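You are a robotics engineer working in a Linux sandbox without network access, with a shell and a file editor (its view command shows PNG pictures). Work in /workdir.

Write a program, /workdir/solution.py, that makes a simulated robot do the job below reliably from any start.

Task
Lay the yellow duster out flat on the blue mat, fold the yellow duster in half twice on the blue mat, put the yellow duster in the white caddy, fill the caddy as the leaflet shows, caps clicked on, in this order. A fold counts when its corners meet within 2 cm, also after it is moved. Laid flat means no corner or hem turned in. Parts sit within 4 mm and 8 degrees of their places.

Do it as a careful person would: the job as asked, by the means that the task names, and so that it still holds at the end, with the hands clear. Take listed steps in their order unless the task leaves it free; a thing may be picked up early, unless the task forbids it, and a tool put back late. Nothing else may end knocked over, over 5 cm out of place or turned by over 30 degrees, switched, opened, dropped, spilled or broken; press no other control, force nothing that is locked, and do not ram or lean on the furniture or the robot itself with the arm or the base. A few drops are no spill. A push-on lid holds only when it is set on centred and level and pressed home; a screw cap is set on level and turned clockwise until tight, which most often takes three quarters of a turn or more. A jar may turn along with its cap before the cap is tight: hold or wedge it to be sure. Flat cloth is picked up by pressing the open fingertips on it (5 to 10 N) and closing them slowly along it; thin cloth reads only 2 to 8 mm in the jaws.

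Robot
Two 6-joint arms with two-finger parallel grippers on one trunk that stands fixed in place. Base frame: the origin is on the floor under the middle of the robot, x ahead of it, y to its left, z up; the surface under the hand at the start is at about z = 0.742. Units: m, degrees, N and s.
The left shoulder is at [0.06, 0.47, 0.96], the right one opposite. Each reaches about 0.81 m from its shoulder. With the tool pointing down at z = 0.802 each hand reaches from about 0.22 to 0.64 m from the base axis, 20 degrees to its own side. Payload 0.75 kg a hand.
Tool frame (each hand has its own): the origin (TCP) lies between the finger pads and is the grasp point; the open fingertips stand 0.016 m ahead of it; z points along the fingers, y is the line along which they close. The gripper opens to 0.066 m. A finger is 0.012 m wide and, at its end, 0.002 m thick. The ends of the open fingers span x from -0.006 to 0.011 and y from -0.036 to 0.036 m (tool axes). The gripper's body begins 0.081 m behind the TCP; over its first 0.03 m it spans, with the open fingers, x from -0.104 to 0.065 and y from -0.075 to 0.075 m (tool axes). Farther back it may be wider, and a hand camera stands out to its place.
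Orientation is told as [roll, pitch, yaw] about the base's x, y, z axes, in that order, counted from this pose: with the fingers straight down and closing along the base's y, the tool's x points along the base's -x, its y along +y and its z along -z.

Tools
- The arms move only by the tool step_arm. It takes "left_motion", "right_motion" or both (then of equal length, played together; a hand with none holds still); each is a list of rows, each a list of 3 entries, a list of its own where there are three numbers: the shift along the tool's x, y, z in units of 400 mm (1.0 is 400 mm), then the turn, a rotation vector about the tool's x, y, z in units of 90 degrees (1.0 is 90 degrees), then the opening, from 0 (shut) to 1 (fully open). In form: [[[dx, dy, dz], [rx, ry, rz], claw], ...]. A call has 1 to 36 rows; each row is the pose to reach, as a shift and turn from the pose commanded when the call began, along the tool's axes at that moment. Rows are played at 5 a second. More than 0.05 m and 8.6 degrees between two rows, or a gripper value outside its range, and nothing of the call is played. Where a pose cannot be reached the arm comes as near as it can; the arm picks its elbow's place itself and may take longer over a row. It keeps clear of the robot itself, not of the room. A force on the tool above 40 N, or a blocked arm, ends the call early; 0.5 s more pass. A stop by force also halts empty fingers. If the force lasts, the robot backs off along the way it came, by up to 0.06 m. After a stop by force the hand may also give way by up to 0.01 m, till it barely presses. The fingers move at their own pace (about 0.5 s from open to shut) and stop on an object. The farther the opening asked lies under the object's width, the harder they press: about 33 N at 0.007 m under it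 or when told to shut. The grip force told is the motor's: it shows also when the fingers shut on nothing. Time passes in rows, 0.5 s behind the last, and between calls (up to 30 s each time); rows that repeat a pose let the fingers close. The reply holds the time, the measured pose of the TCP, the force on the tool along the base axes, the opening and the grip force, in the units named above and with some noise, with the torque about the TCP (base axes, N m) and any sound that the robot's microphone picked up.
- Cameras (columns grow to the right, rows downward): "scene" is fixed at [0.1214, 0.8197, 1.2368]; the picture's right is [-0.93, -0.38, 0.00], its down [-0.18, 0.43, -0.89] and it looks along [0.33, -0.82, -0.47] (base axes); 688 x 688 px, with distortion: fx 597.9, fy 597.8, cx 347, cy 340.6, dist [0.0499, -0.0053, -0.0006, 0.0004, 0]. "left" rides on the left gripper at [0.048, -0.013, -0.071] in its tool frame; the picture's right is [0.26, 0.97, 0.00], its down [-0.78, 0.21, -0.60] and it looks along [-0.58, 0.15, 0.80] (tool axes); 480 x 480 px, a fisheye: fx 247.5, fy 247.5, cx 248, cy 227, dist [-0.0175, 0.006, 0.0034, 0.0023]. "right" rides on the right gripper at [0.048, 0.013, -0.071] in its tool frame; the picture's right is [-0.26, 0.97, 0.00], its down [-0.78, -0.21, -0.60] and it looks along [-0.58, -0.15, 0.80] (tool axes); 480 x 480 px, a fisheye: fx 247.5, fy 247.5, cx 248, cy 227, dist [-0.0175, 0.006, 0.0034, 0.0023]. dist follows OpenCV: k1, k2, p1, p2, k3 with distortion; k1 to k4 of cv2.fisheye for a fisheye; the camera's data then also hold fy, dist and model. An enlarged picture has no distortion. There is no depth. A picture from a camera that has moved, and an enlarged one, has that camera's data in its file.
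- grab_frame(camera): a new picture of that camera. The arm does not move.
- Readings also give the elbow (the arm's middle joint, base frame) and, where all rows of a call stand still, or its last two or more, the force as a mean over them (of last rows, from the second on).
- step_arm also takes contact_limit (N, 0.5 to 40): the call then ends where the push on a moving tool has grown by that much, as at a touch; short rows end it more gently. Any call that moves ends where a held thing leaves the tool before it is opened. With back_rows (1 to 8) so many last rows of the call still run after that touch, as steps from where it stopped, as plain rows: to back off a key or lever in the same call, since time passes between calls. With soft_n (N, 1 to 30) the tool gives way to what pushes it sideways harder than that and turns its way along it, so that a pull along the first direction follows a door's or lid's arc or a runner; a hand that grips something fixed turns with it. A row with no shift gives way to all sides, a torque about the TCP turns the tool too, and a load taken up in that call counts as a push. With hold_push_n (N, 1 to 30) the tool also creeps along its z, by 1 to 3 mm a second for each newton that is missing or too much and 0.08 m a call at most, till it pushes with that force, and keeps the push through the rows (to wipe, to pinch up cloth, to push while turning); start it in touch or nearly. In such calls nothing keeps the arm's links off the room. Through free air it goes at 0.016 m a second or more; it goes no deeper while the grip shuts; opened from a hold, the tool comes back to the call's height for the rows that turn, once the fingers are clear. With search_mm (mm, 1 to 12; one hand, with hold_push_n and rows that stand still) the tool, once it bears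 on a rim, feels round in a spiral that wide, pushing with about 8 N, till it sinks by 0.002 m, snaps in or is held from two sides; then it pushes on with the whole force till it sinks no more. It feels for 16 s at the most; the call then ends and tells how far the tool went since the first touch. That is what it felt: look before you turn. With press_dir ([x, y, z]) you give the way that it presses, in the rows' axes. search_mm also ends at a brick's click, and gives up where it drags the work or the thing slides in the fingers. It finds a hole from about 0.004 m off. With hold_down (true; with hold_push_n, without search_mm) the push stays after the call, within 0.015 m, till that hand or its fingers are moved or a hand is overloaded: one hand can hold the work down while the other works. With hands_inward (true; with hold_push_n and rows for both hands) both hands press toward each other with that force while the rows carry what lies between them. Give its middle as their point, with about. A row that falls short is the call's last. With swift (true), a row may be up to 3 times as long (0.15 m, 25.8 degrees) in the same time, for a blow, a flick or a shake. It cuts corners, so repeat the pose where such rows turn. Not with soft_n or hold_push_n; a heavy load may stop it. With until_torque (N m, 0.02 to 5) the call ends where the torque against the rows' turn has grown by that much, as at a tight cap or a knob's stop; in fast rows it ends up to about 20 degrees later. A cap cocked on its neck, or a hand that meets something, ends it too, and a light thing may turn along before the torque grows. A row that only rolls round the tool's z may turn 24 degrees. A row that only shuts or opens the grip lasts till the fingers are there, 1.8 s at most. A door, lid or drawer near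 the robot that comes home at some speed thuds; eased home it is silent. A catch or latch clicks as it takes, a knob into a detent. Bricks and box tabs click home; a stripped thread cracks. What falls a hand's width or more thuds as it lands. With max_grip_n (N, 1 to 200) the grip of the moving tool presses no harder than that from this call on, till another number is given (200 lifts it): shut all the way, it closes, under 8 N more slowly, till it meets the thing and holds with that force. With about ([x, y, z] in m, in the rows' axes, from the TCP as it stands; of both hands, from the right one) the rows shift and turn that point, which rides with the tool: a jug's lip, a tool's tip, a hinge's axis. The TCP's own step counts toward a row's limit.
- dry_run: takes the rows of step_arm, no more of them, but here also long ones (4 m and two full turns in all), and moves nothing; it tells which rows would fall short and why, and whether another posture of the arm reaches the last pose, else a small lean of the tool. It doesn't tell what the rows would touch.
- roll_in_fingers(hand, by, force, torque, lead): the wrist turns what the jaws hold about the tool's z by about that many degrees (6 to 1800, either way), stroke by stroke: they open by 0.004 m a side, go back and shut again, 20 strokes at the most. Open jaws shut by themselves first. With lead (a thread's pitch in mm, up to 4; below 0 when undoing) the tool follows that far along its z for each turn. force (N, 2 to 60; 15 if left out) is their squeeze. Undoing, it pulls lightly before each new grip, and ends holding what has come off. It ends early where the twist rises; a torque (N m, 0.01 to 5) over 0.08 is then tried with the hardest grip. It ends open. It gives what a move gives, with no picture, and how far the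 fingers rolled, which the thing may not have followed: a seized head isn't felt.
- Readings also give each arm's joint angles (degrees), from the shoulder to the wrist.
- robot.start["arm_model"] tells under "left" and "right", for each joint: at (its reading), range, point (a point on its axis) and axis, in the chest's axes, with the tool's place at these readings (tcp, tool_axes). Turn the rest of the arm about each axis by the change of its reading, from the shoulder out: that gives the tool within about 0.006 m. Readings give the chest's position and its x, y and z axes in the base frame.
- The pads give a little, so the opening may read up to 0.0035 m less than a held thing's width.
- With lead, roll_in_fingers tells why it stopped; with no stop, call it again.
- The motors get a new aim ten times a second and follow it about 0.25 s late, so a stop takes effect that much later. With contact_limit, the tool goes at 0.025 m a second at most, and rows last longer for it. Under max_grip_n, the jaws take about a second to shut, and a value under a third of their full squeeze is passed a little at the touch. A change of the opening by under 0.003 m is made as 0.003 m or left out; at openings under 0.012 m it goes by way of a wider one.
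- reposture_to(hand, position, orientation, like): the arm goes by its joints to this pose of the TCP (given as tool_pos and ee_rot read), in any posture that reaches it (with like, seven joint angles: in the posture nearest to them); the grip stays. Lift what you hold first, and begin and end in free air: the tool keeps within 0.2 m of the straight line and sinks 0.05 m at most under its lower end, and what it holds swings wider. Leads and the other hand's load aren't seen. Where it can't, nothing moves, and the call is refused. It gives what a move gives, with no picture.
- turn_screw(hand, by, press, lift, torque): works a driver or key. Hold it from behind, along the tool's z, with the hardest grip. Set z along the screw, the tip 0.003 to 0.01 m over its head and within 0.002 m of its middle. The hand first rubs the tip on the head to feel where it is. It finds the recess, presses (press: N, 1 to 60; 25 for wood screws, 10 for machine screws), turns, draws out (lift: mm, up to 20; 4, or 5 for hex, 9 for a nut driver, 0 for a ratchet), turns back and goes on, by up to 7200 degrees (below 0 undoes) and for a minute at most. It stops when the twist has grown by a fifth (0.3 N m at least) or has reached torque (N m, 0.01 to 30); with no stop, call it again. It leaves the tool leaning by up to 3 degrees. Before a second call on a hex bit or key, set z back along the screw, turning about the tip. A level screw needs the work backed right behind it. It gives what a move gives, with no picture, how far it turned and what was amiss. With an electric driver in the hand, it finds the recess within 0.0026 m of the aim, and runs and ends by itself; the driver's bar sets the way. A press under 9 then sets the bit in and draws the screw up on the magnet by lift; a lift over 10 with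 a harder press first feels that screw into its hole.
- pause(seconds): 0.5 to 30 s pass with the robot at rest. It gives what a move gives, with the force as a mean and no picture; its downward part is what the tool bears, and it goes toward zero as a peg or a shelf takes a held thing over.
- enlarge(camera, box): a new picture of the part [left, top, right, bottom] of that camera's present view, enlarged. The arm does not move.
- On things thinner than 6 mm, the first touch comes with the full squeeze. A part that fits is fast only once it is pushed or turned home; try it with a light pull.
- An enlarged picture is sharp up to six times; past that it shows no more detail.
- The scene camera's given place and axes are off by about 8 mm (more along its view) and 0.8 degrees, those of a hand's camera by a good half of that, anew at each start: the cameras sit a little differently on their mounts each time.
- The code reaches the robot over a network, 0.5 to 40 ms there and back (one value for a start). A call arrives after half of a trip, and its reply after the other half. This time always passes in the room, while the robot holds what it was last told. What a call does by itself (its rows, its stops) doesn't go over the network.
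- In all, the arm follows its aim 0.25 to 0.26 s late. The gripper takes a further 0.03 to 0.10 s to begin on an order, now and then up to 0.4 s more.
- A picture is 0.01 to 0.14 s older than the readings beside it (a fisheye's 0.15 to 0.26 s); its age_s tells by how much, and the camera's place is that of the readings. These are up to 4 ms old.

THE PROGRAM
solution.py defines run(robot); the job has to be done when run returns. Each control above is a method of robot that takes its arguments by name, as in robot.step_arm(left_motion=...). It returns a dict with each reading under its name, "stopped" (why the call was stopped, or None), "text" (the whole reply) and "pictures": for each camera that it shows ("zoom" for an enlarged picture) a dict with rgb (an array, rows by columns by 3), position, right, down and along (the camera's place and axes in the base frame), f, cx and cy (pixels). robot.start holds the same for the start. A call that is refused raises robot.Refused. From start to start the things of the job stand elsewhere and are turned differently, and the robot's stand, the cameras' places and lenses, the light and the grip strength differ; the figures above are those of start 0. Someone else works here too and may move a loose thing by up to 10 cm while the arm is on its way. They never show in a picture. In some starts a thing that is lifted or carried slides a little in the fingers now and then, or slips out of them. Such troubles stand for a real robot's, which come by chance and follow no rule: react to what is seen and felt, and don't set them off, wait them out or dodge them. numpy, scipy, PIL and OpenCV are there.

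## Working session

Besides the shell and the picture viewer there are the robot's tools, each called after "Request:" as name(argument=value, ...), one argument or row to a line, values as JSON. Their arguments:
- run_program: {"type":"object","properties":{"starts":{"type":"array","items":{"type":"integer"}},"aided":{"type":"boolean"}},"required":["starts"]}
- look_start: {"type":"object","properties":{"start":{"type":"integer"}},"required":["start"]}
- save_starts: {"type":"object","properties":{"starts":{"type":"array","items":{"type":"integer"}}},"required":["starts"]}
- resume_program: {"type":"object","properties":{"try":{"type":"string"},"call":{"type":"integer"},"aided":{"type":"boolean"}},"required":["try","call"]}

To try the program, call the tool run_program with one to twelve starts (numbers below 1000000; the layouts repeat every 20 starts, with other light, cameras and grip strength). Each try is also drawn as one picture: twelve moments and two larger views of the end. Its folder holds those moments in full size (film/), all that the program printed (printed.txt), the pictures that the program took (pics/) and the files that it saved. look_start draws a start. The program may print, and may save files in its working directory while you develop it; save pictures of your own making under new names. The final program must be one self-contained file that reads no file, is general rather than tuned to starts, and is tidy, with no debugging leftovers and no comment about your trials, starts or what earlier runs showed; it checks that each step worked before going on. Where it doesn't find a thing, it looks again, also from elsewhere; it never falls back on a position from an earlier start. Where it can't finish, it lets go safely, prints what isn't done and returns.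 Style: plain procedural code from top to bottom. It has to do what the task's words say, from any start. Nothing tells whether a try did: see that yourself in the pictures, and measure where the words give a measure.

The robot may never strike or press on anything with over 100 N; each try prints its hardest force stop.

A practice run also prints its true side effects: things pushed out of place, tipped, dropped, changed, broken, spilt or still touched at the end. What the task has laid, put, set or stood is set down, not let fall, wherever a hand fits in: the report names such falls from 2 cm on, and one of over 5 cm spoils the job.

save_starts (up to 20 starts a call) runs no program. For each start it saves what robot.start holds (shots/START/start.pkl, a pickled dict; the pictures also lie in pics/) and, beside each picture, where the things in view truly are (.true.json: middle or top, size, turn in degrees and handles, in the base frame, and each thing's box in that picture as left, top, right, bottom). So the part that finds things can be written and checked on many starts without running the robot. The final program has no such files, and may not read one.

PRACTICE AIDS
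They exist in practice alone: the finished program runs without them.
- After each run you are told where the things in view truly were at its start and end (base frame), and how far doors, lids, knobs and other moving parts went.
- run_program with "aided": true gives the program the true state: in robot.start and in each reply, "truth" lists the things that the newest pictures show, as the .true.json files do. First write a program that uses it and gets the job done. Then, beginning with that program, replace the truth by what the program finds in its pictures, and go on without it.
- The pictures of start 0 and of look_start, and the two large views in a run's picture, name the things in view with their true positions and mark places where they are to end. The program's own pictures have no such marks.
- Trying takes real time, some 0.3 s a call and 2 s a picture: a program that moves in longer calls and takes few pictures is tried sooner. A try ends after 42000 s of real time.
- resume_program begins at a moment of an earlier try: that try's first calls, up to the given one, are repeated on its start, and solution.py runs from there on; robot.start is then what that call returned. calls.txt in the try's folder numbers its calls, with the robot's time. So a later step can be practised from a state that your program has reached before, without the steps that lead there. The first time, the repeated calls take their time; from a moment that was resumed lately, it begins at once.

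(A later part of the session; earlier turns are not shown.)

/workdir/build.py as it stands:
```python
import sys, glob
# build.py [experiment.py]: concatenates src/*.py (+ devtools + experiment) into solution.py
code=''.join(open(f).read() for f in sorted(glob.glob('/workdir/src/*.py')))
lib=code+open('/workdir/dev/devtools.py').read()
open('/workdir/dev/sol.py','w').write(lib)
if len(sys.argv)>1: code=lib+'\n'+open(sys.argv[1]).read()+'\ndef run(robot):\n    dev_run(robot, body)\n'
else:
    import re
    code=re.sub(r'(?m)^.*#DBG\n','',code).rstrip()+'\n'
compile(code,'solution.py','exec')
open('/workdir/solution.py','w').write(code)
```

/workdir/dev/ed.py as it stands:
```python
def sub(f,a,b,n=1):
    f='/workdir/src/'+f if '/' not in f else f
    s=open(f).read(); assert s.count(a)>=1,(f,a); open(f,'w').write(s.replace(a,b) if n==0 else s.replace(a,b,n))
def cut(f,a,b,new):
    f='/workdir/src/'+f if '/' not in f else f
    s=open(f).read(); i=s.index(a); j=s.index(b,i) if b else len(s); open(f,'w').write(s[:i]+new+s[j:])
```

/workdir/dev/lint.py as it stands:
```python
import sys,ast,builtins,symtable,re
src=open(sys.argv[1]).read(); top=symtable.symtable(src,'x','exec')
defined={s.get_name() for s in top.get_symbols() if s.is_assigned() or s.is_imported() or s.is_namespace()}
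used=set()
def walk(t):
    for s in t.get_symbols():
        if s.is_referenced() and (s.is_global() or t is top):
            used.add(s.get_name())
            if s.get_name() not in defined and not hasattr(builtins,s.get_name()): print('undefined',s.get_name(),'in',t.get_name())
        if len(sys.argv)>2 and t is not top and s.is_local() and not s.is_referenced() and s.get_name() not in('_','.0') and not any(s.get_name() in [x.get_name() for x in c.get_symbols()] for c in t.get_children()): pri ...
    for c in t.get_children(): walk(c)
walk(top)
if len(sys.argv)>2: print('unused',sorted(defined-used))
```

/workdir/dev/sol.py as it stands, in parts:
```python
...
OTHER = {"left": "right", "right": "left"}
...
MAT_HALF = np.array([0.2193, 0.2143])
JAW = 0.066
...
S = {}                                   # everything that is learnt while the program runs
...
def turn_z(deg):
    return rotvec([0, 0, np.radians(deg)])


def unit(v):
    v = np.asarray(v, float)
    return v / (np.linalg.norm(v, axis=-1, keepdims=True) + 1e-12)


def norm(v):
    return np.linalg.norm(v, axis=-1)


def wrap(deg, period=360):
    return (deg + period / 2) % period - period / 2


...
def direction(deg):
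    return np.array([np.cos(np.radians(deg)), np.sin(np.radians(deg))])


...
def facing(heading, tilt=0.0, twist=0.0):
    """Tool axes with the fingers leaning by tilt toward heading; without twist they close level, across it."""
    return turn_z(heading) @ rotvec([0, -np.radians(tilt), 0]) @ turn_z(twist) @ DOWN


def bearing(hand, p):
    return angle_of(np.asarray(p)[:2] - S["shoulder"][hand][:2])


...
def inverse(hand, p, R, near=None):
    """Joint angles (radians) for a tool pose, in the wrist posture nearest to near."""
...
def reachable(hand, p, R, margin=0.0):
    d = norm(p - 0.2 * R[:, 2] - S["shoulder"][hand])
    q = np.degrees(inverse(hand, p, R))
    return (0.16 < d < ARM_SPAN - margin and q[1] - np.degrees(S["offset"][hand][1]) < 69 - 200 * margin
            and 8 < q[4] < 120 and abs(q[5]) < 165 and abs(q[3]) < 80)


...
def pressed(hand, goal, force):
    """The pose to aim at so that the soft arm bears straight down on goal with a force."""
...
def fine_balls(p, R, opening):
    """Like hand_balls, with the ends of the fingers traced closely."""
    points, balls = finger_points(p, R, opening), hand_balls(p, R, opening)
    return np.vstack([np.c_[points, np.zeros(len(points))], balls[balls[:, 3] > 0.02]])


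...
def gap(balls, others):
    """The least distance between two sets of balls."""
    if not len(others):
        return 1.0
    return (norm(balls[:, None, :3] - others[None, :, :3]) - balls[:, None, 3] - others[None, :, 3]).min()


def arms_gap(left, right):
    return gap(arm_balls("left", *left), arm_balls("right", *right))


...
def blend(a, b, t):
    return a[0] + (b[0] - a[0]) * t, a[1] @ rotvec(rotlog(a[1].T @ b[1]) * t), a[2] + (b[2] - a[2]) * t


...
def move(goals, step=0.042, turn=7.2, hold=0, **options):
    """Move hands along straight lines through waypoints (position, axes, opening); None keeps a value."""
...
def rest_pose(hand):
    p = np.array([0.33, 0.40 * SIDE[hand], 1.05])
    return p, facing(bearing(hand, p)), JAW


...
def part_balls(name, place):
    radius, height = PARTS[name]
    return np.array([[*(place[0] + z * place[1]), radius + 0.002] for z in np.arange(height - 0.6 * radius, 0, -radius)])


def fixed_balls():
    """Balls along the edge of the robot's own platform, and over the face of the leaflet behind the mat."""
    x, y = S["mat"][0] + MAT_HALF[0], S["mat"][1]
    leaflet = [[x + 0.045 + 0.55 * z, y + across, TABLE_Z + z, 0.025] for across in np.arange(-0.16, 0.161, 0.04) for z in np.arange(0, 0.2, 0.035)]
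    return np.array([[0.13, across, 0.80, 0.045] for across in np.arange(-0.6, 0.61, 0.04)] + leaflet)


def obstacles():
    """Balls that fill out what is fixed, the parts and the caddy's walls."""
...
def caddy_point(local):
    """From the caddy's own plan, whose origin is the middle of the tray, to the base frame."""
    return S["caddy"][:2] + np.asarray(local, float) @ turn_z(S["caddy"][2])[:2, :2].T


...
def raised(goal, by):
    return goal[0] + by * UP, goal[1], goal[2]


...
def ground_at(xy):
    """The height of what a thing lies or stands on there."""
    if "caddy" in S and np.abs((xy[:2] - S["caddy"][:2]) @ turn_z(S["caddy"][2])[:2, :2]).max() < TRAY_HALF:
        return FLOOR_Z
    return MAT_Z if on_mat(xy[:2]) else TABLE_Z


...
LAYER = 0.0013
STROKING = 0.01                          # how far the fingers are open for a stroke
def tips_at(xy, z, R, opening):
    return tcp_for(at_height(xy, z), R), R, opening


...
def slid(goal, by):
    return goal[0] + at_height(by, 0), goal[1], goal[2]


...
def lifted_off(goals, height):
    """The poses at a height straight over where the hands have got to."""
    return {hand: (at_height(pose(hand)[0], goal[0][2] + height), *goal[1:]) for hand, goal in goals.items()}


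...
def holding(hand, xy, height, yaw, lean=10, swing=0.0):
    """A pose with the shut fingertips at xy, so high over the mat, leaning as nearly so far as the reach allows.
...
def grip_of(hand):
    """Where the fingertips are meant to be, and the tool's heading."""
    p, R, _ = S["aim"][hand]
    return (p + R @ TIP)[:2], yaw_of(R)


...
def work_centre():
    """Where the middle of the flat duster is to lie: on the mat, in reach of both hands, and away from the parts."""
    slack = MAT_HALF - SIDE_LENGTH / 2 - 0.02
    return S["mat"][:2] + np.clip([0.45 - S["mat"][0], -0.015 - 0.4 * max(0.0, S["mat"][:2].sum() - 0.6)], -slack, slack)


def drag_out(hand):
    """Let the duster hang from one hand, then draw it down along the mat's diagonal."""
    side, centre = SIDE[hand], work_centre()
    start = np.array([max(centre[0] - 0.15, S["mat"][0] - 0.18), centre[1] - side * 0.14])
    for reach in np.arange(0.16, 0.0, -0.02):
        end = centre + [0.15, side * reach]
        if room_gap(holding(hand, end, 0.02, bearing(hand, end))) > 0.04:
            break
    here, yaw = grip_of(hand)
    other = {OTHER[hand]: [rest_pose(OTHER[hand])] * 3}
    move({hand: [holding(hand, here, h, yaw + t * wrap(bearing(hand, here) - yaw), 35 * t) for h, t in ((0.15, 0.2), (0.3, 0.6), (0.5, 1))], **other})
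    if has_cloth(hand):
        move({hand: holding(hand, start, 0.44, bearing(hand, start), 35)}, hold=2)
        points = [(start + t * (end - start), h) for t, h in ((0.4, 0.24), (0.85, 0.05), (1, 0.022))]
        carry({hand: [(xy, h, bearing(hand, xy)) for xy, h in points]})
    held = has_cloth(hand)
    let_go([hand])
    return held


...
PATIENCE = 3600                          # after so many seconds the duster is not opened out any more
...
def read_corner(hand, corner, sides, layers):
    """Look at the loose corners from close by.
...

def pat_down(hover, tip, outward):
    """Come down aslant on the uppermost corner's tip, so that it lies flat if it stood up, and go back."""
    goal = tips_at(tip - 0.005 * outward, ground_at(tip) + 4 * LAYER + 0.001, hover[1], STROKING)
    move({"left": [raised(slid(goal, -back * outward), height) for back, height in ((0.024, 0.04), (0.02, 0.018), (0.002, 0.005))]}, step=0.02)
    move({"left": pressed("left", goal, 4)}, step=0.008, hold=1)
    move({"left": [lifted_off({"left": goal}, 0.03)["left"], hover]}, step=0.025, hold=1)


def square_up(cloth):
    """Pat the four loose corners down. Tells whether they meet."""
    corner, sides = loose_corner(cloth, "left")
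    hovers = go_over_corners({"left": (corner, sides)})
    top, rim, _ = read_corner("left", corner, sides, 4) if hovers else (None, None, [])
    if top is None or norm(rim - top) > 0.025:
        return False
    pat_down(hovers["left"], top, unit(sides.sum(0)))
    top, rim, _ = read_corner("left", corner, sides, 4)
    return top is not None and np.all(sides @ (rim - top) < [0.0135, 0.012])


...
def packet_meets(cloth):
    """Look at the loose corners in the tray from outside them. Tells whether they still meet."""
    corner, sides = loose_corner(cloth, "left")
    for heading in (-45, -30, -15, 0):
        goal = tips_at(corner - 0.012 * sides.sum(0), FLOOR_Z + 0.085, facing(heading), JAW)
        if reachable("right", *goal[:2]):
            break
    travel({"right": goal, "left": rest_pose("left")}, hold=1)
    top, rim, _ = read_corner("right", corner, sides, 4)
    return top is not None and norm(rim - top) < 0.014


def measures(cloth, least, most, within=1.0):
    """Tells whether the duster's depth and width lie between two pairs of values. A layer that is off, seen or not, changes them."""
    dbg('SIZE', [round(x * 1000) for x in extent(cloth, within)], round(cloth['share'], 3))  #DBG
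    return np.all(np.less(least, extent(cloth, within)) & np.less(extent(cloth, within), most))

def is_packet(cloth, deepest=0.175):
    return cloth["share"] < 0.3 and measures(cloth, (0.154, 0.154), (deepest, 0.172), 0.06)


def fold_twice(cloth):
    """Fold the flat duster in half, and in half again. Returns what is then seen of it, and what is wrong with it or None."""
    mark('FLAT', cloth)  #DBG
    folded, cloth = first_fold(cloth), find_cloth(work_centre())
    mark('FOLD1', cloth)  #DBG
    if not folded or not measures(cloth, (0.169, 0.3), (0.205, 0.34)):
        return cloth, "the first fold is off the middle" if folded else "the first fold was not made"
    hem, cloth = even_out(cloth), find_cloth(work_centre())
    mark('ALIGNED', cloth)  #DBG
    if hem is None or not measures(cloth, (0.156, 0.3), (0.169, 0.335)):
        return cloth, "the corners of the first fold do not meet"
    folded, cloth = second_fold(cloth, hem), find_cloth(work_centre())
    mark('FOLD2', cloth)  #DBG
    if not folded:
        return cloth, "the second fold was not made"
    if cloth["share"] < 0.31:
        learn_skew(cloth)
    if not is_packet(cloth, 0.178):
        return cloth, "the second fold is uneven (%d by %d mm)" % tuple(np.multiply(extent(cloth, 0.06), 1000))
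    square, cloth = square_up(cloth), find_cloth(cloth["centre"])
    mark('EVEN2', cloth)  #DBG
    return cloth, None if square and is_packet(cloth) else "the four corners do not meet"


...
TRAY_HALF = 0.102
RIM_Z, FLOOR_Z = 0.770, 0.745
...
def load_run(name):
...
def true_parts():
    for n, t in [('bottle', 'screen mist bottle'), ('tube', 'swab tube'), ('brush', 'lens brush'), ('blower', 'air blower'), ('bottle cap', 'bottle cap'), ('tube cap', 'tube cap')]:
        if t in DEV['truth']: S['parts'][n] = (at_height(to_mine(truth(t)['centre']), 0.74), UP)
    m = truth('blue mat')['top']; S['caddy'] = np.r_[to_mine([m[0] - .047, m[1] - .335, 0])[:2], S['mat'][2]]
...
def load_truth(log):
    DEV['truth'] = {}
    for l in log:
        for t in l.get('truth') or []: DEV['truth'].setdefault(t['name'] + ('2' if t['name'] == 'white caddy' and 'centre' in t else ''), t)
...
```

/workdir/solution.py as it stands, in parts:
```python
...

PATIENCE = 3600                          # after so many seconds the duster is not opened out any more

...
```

```bash
cd /workdir; for d in runs/064_*; do grep -hE "T (TRAY|END)" $d/dbg.txt | tail -2 | cut -c1-170; done; cat > dev/t6.py <<'E'
import sys,glob,pickle; sys.path.insert(0,'/workdir/dev')
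import sol; from sol import *
seen=set()
for d in sorted(glob.glob('runs/06[1-4]_*'),reverse=True):
    lay=int(d[-4:])%20
    if lay in seen: continue
    log,vs=load_run(d[5:]); load_truth(log); S['parts']={}; true_parts()
    for f in sorted(glob.glob(d+'/cloth_*.pkl'))[:1]:
        c=pickle.load(open(f,'rb'))
        if c['tag']!='fetch': continue
        seen.add(lay)
        n=int(f[-8:-4]); e=[e for e in log if e['n']>n+1][0]; g=e['aim']['left']
        P=np.array([p[0][:2] for p in S['parts'].values()])
        print(lay,d[-4:],'pinch',c['marks'][0][:2].round(3),'centre',c['centre'].round(3),'room',norm(P-c['marks'][0][:2]).min().round(3),'gap',gap(fine_balls(*g),np.vstack([part_balls(k,p) for k,p in S['parts'].items()])).round(3), len(c['tips']))
E
timeout 200 python3 dev/t6.py; sed -n '/^def fine_balls/,/^def [a-z_]*(/p;/^def reachable/,/^def [a-z_]*(/p' src/b_kin.py; grep -n "def pressed" -A8 src/*.py
```

```text
[259 372s] CHECKPOINT TRAY0 259
[498 700s] T END 0.27 [10, 14, 8, 6, 12, 7] [[334, -269, 4], [338, -261, 8], [324, -264, 8], [332, -264, 6]]
[865 1336s] T END 0.67 [206, 284, 191, 225, 356, 281] [[644, 202, 23], [440, 178, 10], [465, -105, 0], [637, -22, 6]]
[651 1022s] T END 0.27 [24, 32, 14, 7, 19, 28] [[299, 131, 7], [306, 109, 1], [315, 139, 1], [302, 137, 4]]
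[364 535s] CHECKPOINT TRAY0 364
[747 1075s] T END 0.27 [11, 14, 4, 14, 16, 11] [[446, -301, 5], [454, -296, 11], [448, -285, 5], [450, -288, 4]]
[383 554s] CHECKPOINT TRAY1 383
[645 913s] T END 0.26 [11, 10, 7, 6, 13, 10] [[336, -162, 9], [347, -162, 12], [346, -168, 4], [340, -164, 5]]
[417 598s] CHECKPOINT TRAY1 417
[647 920s] T END 0.26 [8, 4, 7, 10, 8, 9] [[343, -343, 13], [342, -339, 6], [340, -342, 6], [345, -347, 4]]
[557 867s] T END 0.57 [96, 234, 274, 277, 192, 372] [[411, 131, 1], [343, 199, 4], [574, 234, 1], [632, -31, 40]]
[697 990s] T END 0.19 [52, 17, 28, 8, 36, 44] [[521, -100, 1], [533, -150, 4], [534, -133, 4], [524, -107, 1]]
[618 983s] T END 0.89 [286, 296, 306, 263, 412, 402] [[313, -77, 1], [599, -95, 17], [617, 200, 14], [311, 186, 1]]
[214 296s] CHECKPOINT TRAY0 214
[462 638s] T END 0.26 [8, 8, 4, 12, 9, 12] [[377, -265, 13], [371, -265, 7], [377, -270, 5], [380, -272, 4]]
[378 572s] CHECKPOINT TRAY0 378
[723 1080s] T END 0.98 [310, 308, 310, 293, 423, 441] [[675, -61, 1], [366, -81, 7], [366, 227, 13], [676, 232, 8]]
[765 1151s] T END 0.27 [20, 30, 10, 25, 18, 38] [[290, 129, 5], [309, 136, 3], [293, 111, 6], [288, 104, 1]]
5 5665 pinch [0.41  0.428] centre [0.337 0.456] room 0.066 gap 0.043 8
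1 5661 pinch [0.502 0.446] centre [0.427 0.459] room 0.084 gap 0.036 7
19 5659 pinch [0.487 0.325] centre [0.389 0.331] room 0.094 gap 0.022 10
18 5658 pinch [0.454 0.425] centre [0.377 0.434] room 0.128 gap 0.085 9
17 5657 pinch [0.447 0.258] centre [0.374 0.278] room 0.061 gap 0.022 9
12 5652 pinch [0.408 0.451] centre [0.31  0.448] room 0.062 gap 0.028 7
8 5648 pinch [0.406 0.258] centre [0.329 0.273] room 0.081 gap 0.055 9
3 5643 pinch [0.498 0.262] centre [0.424 0.284] room 0.065 gap 0.03 6
2 5642 pinch [0.417 0.415] centre [0.342 0.434] room 0.094 gap 0.033 7
0 5640 pinch [0.419 0.338] centre [0.328 0.369] room 0.095 gap 0.029 9
9 5609 pinch [0.465 0.335] centre [0.393 0.362] room 0.047 gap 0.023 8
16 5596 pinch [0.428 0.316] centre [0.352 0.332] room 0.079 gap 0.027 6
15 5595 pinch [0.409 0.309] centre [0.334 0.327] room 0.083 gap 0.038 7
13 5593 pinch [0.402 0.324] centre [0.33  0.338] room 0.081 gap 0.051 8
11 5591 pinch [0.408 0.323] centre [0.334 0.348] room 0.067 gap 0.03 8
10 5590 pinch [0.421 0.303] centre [0.349 0.314] room 0.063 gap 0.02 7
7 5587 pinch [0.44  0.312] centre [0.329 0.328] room 0.055 gap 0.026 10
14 5574 pinch [0.427 0.199] centre [0.353 0.23 ] room 0.075 gap 0.02 8
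6 5566 pinch [0.454 0.293] centre [0.379 0.305] room 0.068 gap 0.035 8
4 5564 pinch [0.452 0.34 ] centre [0.379 0.349] room 0.067 gap 0.025 7
def reachable(hand, p, R, margin=0.0):
    d = norm(p - 0.2 * R[:, 2] - S["shoulder"][hand])
    q = np.degrees(inverse(hand, p, R))
    return (0.16 < d < ARM_SPAN - margin and q[1] - np.degrees(S["offset"][hand][1]) < 69 - 200 * margin
            and 8 < q[4] < 120 and abs(q[5]) < 165 and abs(q[3]) < 80)


def least_tilt(hand, points, heading, most=45, margin=0.012, least=0):
def fine_balls(p, R, opening):
    """Like hand_balls, with the ends of the fingers traced closely."""
    points, balls = finger_points(p, R, opening), hand_balls(p, R, opening)
    return np.vstack([np.c_[points, np.zeros(len(points))], balls[balls[:, 3] > 0.02]])


def arm_balls(hand, p, R, opening):
src/b_kin.py:101:def pressed(hand, goal, force):
src/b_kin.py-102-    """The pose to aim at so that the soft arm bears straight down on goal with a force."""
src/b_kin.py-103-    q = inverse(hand, *goal[:2])
src/b_kin.py-104-    p, _, (hinge, wrist_hinge, elbow, wrist) = forward(hand, q)
src/b_kin.py-105-    for joint, axis, point in ((1, hinge, S["shoulder"][hand]), (2, hinge, elbow), (4, wrist_hinge, wrist)):
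src/b_kin.py-106-        q[joint] -= force * SOFTNESS[joint] * np.cross(axis, p - point)[2]
src/b_kin.py-107-    return (*forward(hand, q)[:2], goal[2])
src/b_kin.py-108-
src/b_kin.py-109-
```

```bash
cd /workdir; PYTHONPATH=$PYTHONPATH:dev python3 - <<'E'
from ed import *
sub('h_clothdo.py','''def drag_out(hand):
''','''def roomy(xy):
    """A point near xy over which the duster can hang without sweeping against a part."""
    parts = [place[0][:2] for place in S["parts"].values()] + [np.zeros(2)]
    spots = [xy + by * direction(heading) for by in np.arange(0.02, 0.13, 0.02) for heading in range(135, 271, 15)]
    return max([xy] + [spot for spot in spots if spot[0] > S["mat"][0] - MAT_HALF[0] + 0.06],
               key=lambda spot: min(norm(parts - spot).min(), 0.15) - 0.3 * norm(spot - xy))


def drag_out(hand):
''')
sub('h_clothdo.py','''    other = {OTHER[hand]: [rest_pose(OTHER[hand])] * 3}
    move({hand: [holding(hand, here, h, yaw + t * wrap(bearing(hand, here) - yaw), 35 * t) for h, t in ((0.15, 0.2), (0.3, 0.6), (0.5, 1))], **other})
''','''    clear, other = roomy(here), {OTHER[hand]: [rest_pose(OTHER[hand])] * 3}
    move({hand: [holding(hand, here + share * (clear - here), h, yaw + t * wrap(bearing(hand, clear) - yaw), 35 * t)
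                 for h, share, t in ((0.15, 0.7, 0.2), (0.3, 1, 0.6), (0.5, 1, 1))], **other})
''')
cut('j_fold.py','def pat_down(','def square_up(','''def pat_down(hand, hover, tip, outward):
    """Come down aslant on the uppermost corner's tip, so that it lies flat if it stood up, and go back."""
    goal = tips_at(tip - 0.005 * outward, ground_at(tip) + 4 * LAYER + 0.001, hover[1], STROKING)
    way = [raised(slid(goal, -back * outward), height) for back, height in ((0.024, 0.04), (0.02, 0.018), (0.002, 0.005))]
    if not move({hand: [(*hover[:2], STROKING)] + way}, step=0.02):
        move({hand: pressed(hand, goal, 4)}, step=0.008, hold=1)
    move({hand: [lifted_off({hand: goal}, 0.03)[hand], hover]}, step=0.025, hold=1)


''')
sub('j_fold.py','pat_down(hovers["left"], top','pat_down("left", hovers["left"], top')
sub('j_fold.py','''    """Look at the loose corners in the tray from outside them. Tells whether they still meet."""''','''    """Look at the loose corners in the tray from outside them, and pat them down again. Tells whether they still meet."""''')
sub('j_fold.py','''    top, rim, _ = read_corner("right", corner, sides, 4)
    return top is not None and norm(rim - top) < 0.014
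''','''    top, rim, _ = read_corner("right", corner, sides, 4)
    if top is None or norm(rim - top) > 0.02:
        return False
    off_walls = np.clip((top - S["caddy"][:2]) @ turn_z(S["caddy"][2])[:2, :2], 0.017 - TRAY_HALF, TRAY_HALF - 0.017)
    pat_down("right", goal, caddy_point(off_walls), unit(sides.sum(0)))
    top, rim, _ = read_corner("right", corner, sides, 4)
    return top is not None and norm(rim - top) < 0.014
''')
sub('j_fold.py','''    return cloth, None if square and is_packet(cloth) else "the four corners do not meet"
''','''    deepest = 0.17 if S["reply"]["t"] < PATIENCE / 2 else 0.175       # while there is time, a doubtful packet is made anew too
    return cloth, None if square and is_packet(cloth, deepest) else "the four corners do not meet"
''')
E
python3 build.py; python3 dev/lint.py solution.py; cat > dev/t7.py <<'E'
import sys,glob,pickle; sys.path.insert(0,'/workdir/dev')
import sol; from sol import *
sol.dbg=lambda *a:None
seen=set()
for d in sorted(glob.glob('runs/06[1-4]_*'),reverse=True):
    lay=int(d[-4:])%20
    if lay in seen: continue
    log,vs=load_run(d[5:]); load_truth(log); S['parts']={}; true_parts()
    for f in sorted(glob.glob(d+'/cloth_*.pkl'))[:1]:
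        c=pickle.load(open(f,'rb'))
        if c['tag']!='fetch': continue
        seen.add(lay)
        n=int(f[-8:-4]); g=[e for e in log if e['n']>n+3][0]['aim']['left']; S['aim']['left']=g
        P=np.array([p[0][:2] for p in S['parts'].values()]); here,yaw=grip_of('left'); clear=roomy(here); hand='left'
        way=[g]+[holding(hand, here + share * (clear - here), h, yaw + t * wrap(bearing(hand, clear) - yaw), 35 * t) for h, share, t in ((0.15, 0.7, 0.2), (0.3, 1, 0.6), (0.5, 1, 1))]
        c0=work_centre(); start=np.array([max(c0[0]-.15,S['mat'][0]-.18),c0[1]-.14]); way.append(holding(hand,start,.44,bearing(hand,start),35))
        ps=[blend(a,b,t) for a,b in zip(way,way[1:]) for t in np.linspace(0,1,8)]
        q=np.degrees([inverse(hand,*p[:2]) for p in ps])
        # the pat in the tray
        out=[]
        for local in ([-.085,.085],[-.07,.06]):
            corner=caddy_point(local); o=unit(np.array([-1.,1]))
            for heading in (-45,-30,-15,0):
                hv=tips_at(corner-0.017*o,FLOOR_Z+.085,facing(heading),JAW)
                if reachable('right',*hv[:2]): break
            goal=tips_at(corner-.005*o,FLOOR_Z+.0062,hv[1],STROKING); b=fine_balls(*goal); low=b[b[:,2]-b[:,3]<RIM_Z+.004]
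            wall=TRAY_HALF-(np.abs((low[:,:2]-S['caddy'][:2])@turn_z(S['caddy'][2])[:2,:2]).max(1)+low[:,3]).max()
            out.append((heading,bool(reachable('right',*goal[:2])),round(wall*1000),round(gap(b,fixed_balls())*1000),round(arms_gap(rest_pose('left'),goal)*1000)))
        print(lay,(clear-here).round(2),'room',norm(P-here).min().round(2),norm(P-clear).min().round(2),'reach',all(reachable(hand,*p[:2]) for p in ps),'q5',q[:,4].min().round(),q[:,4].max().round(),'gap',min(gap(fine_balls(*p[:2],0),obstacles()) for p in ps).round(3),out)
E
timeout 250 python3 dev/t7.py
```

```text
5 [-0.06  0.06] room 0.07 0.15 reach True q5 14.0 88.0 gap 0.05 [(-45, True, 1, 112, 455), (-45, True, 16, 126, 480)]
1 [-0.05  0.03] room 0.09 0.15 reach True q5 21.0 86.0 gap 0.024 [(-45, True, 1, 207, 464), (-45, True, 16, 221, 491)]
19 [-0.03 -0.05] room 0.09 0.15 reach True q5 24.0 88.0 gap 0.038 [(-45, True, 1, 154, 555), (-45, True, 16, 169, 581)]
18 [-0.01  0.01] room 0.13 0.15 reach True q5 13.0 86.0 gap 0.105 [(-45, True, 1, 157, 499), (-45, True, 16, 172, 525)]
17 [-0.07 -0.07] room 0.06 0.16 reach True q5 9.0 87.0 gap 0.032 [(-45, True, 1, 151, 603), (-45, True, 16, 164, 630)]
12 [-0.08  0.02] room 0.07 0.15 reach True q5 8.0 90.0 gap 0.015 [(-45, True, 1, 104, 452), (-45, True, 16, 118, 477)]
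8 [-0.04  0.04] room 0.08 0.14 reach True q5 14.0 86.0 gap 0.042 [(-45, True, 1, 108, 644), (-45, True, 16, 121, 669)]
3 [-0.08  0.  ] room 0.07 0.14 reach True q5 27.0 86.0 gap 0.049 [(-45, True, 1, 199, 609), (-45, True, 16, 213, 636)]
2 [-0.06 -0.02] room 0.1 0.15 reach True q5 15.0 88.0 gap 0.04 [(-45, True, 1, 107, 456), (-45, True, 16, 121, 481)]
0 [-0.05  0.03] room 0.1 0.15 reach True q5 16.0 87.0 gap 0.05 [(-45, True, 1, 108, 550), (-45, True, 16, 122, 575)]
9 [-0.1  0. ] room 0.05 0.15 reach True q5 17.0 87.0 gap 0.026 [(-45, True, 1, 151, 557), (-45, True, 16, 165, 583)]
16 [-0.07 -0.04] room 0.08 0.15 reach True q5 16.0 86.0 gap 0.06 [(-45, True, 1, 105, 552), (-45, True, 16, 119, 577)]
15 [-0.06 -0.02] room 0.09 0.14 reach True q5 15.0 87.0 gap 0.066 [(-45, True, 1, 106, 552), (-45, True, 16, 120, 577)]
13 [-0.06  0.06] room 0.08 0.15 reach True q5 10.0 88.0 gap 0.039 [(-45, True, 1, 113, 544), (-45, True, 16, 128, 569)]
11 [-0.1  -0.03] room 0.07 0.16 reach True q5 10.0 88.0 gap 0.016 [(-45, True, 1, 110, 549), (-45, True, 16, 124, 574)]
10 [-0.1  0. ] room 0.06 0.15 reach True q5 17.0 88.0 gap 0.043 [(-45, True, 1, 108, 553), (-45, True, 16, 122, 578)]
7 [-0.07  0.07] room 0.06 0.15 reach True q5 9.0 87.0 gap 0.024 [(-45, True, 1, 113, 547), (-45, True, 16, 128, 572)]
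14 [-0.08  0.  ] room 0.08 0.15 reach True q5 13.0 86.0 gap 0.026 [(-45, True, 1, 106, 651), (-45, True, 16, 120, 675)]
6 [-0.08  0.  ] room 0.07 0.15 reach True q5 17.0 86.0 gap 0.039 [(-45, True, 1, 163, 598), (-45, True, 16, 178, 625)]
4 [-0.07  0.07] room 0.07 0.16 reach True q5 16.0 87.0 gap 0.035 [(-45, True, 1, 158, 552), (-45, True, 16, 173, 578)]
```

```bash
cd /workdir; timeout 250 python3 dev/smoke.py 064_start5645 6
```

```text
the second fold was not made | None 0.007
the second fold was not made | the corners have parted in the tray 0.007
the second fold was not made | the folds shifted as the duster was taken up 0.007
the second fold is uneven (182 by 160 mm) | the folds shifted as the duster was taken up 0.007
the second fold was not made | the corners have parted in the tray 0.007
the second fold was not made | None 0.007
False True True
7
```

```bash
cd /workdir; PYTHONPATH=$PYTHONPATH:dev python3 - <<'E'
from ed import *
sub('j_fold.py','0.017 - TRAY_HALF, TRAY_HALF - 0.017','0.022 - TRAY_HALF, TRAY_HALF - 0.022')
s=open('dev/t7.py').read()
i=s.index("        # the pat")
s=s[:i]+"""        old=[g]+[holding(hand, here, h, yaw + t * wrap(bearing(hand, here) - yaw), 35 * t) for h, t in ((0.15, 0.2), (0.3, 0.6), (0.5, 1))]+way[-1:]
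        qo=np.degrees([inverse(hand,*blend(a,b,t)[:2]) for a,b in zip(old,old[1:]) for t in np.linspace(0,1,8)])
        if q[:,4].min()<15: print(lay,'new',q[::2,4].round().astype(int),'old',qo[::2,4].round().astype(int))
"""
open('dev/t8.py','w').write(s)
E
python3 build.py; timeout 250 python3 dev/t8.py
```

```text
5 new [14 24 35 45 51 56 61 66 68 74 80 86 88 83 76 72] old [14 25 36 47 52 56 60 64 66 72 78 83 86 81 75 73]
18 new [13 23 35 48 54 57 61 64 66 72 77 83 86 76 66 61] old [13 23 35 48 54 58 61 65 66 72 77 83 86 76 67 61]
17 new [ 9 23 36 50 56 59 62 65 67 72 77 83 87 71 57 46] old [ 9 23 37 51 58 60 63 66 68 73 78 84 87 71 56 45]
12 new [ 8 19 31 44 50 56 62 67 70 76 82 87 90 84 76 72] old [ 8 20 33 46 52 56 60 64 66 72 78 83 86 81 75 72]
8 new [14 24 35 47 53 56 60 64 66 72 78 83 86 70 54 43] old [14 25 37 49 55 58 61 65 66 72 77 83 86 70 55 44]
2 new [15 24 35 46 51 56 60 65 68 74 79 85 88 80 73 69] old [15 25 36 47 52 56 60 64 66 72 77 83 86 80 73 69]
15 new [15 25 36 47 52 56 60 64 67 72 78 84 87 72 58 49] old [15 26 37 48 54 57 61 64 66 72 77 83 86 72 58 49]
13 new [10 21 33 45 51 56 61 66 68 74 80 85 88 74 60 51] old [10 22 35 47 53 57 60 64 66 72 77 83 86 73 60 52]
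11 new [10 21 33 45 51 56 60 65 68 74 79 85 88 72 58 48] old [10 23 35 47 53 57 60 64 66 72 77 83 86 72 58 49]
7 new [ 9 19 31 45 52 56 60 65 67 73 79 84 87 73 58 47] old [ 9 21 35 48 55 58 62 65 67 72 77 83 86 72 58 49]
14 new [13 24 36 49 55 58 61 65 66 72 77 83 86 70 56 45] old [13 25 39 52 59 61 64 67 68 73 78 85 88 72 57 46]
```

```bash
cd /workdir; python3 build.py; python3 dev/lint.py solution.py; cp solution.py dev/final_068.py; rm -rf dev/src_068; cp -r src dev/src_068; diff dev/final_067.py solution.py; sed -i 's/^PATIENCE = 3600 /PATIENCE = 1400 /' solution.py; diff dev/final_068.py solution.py; python3 -c "import solution"
```

```text
1229a1230,1237
> def roomy(xy):
>     """A point near xy over which the duster can hang without sweeping against a part."""
>     parts = [place[0][:2] for place in S["parts"].values()] + [np.zeros(2)]
>     spots = [xy + by * direction(heading) for by in np.arange(0.02, 0.13, 0.02) for heading in range(135, 271, 15)]
>     return max([xy] + [spot for spot in spots if spot[0] > S["mat"][0] - MAT_HALF[0] + 0.06],
>                key=lambda spot: min(norm(parts - spot).min(), 0.15) - 0.3 * norm(spot - xy))
> 
> 
1239,1240c1247,1249
<     other = {OTHER[hand]: [rest_pose(OTHER[hand])] * 3}
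<     move({hand: [holding(hand, here, h, yaw + t * wrap(bearing(hand, here) - yaw), 35 * t) for h, t in ((0.15, 0.2), (0.3, 0.6), (0.5, 1))], **other})
---
>     clear, other = roomy(here), {OTHER[hand]: [rest_pose(OTHER[hand])] * 3}
>     move({hand: [holding(hand, here + share * (clear - here), h, yaw + t * wrap(bearing(hand, clear) - yaw), 35 * t)
>                  for h, share, t in ((0.15, 0.7, 0.2), (0.3, 1, 0.6), (0.5, 1, 1))], **other})
1730c1739
< def pat_down(hover, tip, outward):
---
> def pat_down(hand, hover, tip, outward):
1733,1735c1742,1745
<     move({"left": [raised(slid(goal, -back * outward), height) for back, height in ((0.024, 0.04), (0.02, 0.018), (0.002, 0.005))]}, step=0.02)
<     move({"left": pressed("left", goal, 4)}, step=0.008, hold=1)
<     move({"left": [lifted_off({"left": goal}, 0.03)["left"], hover]}, step=0.025, hold=1)
---
>     way = [raised(slid(goal, -back * outward), height) for back, height in ((0.024, 0.04), (0.02, 0.018), (0.002, 0.005))]
>     if not move({hand: [(*hover[:2], STROKING)] + way}, step=0.02):
>         move({hand: pressed(hand, goal, 4)}, step=0.008, hold=1)
>     move({hand: [lifted_off({hand: goal}, 0.03)[hand], hover]}, step=0.025, hold=1)
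1745c1755
<     pat_down(hovers["left"], top, unit(sides.sum(0)))
---
>     pat_down("left", hovers["left"], top, unit(sides.sum(0)))
1803c1813
<     """Look at the loose corners in the tray from outside them. Tells whether they still meet."""
---
>     """Look at the loose corners in the tray from outside them, and pat them down again. Tells whether they still meet."""
1810a1821,1825
>     if top is None or norm(rim - top) > 0.02:
>         return False
>     off_walls = np.clip((top - S["caddy"][:2]) @ turn_z(S["caddy"][2])[:2, :2], 0.022 - TRAY_HALF, TRAY_HALF - 0.022)
>     pat_down("right", goal, caddy_point(off_walls), unit(sides.sum(0)))
>     top, rim, _ = read_corner("right", corner, sides, 4)
1839c1854,1855
<     return cloth, None if square and is_packet(cloth) else "the four corners do not meet"
---
>     deepest = 0.17 if S["reply"]["t"] < PATIENCE / 2 else 0.175       # while there is time, a doubtful packet is made anew too
>     return cloth, None if square and is_packet(cloth, deepest) else "the four corners do not meet"
1295c1295
< PATIENCE = 3600                          # after so many seconds the duster is not opened out any more
---
> PATIENCE = 1400                          # after so many seconds the duster is not opened out any more
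```

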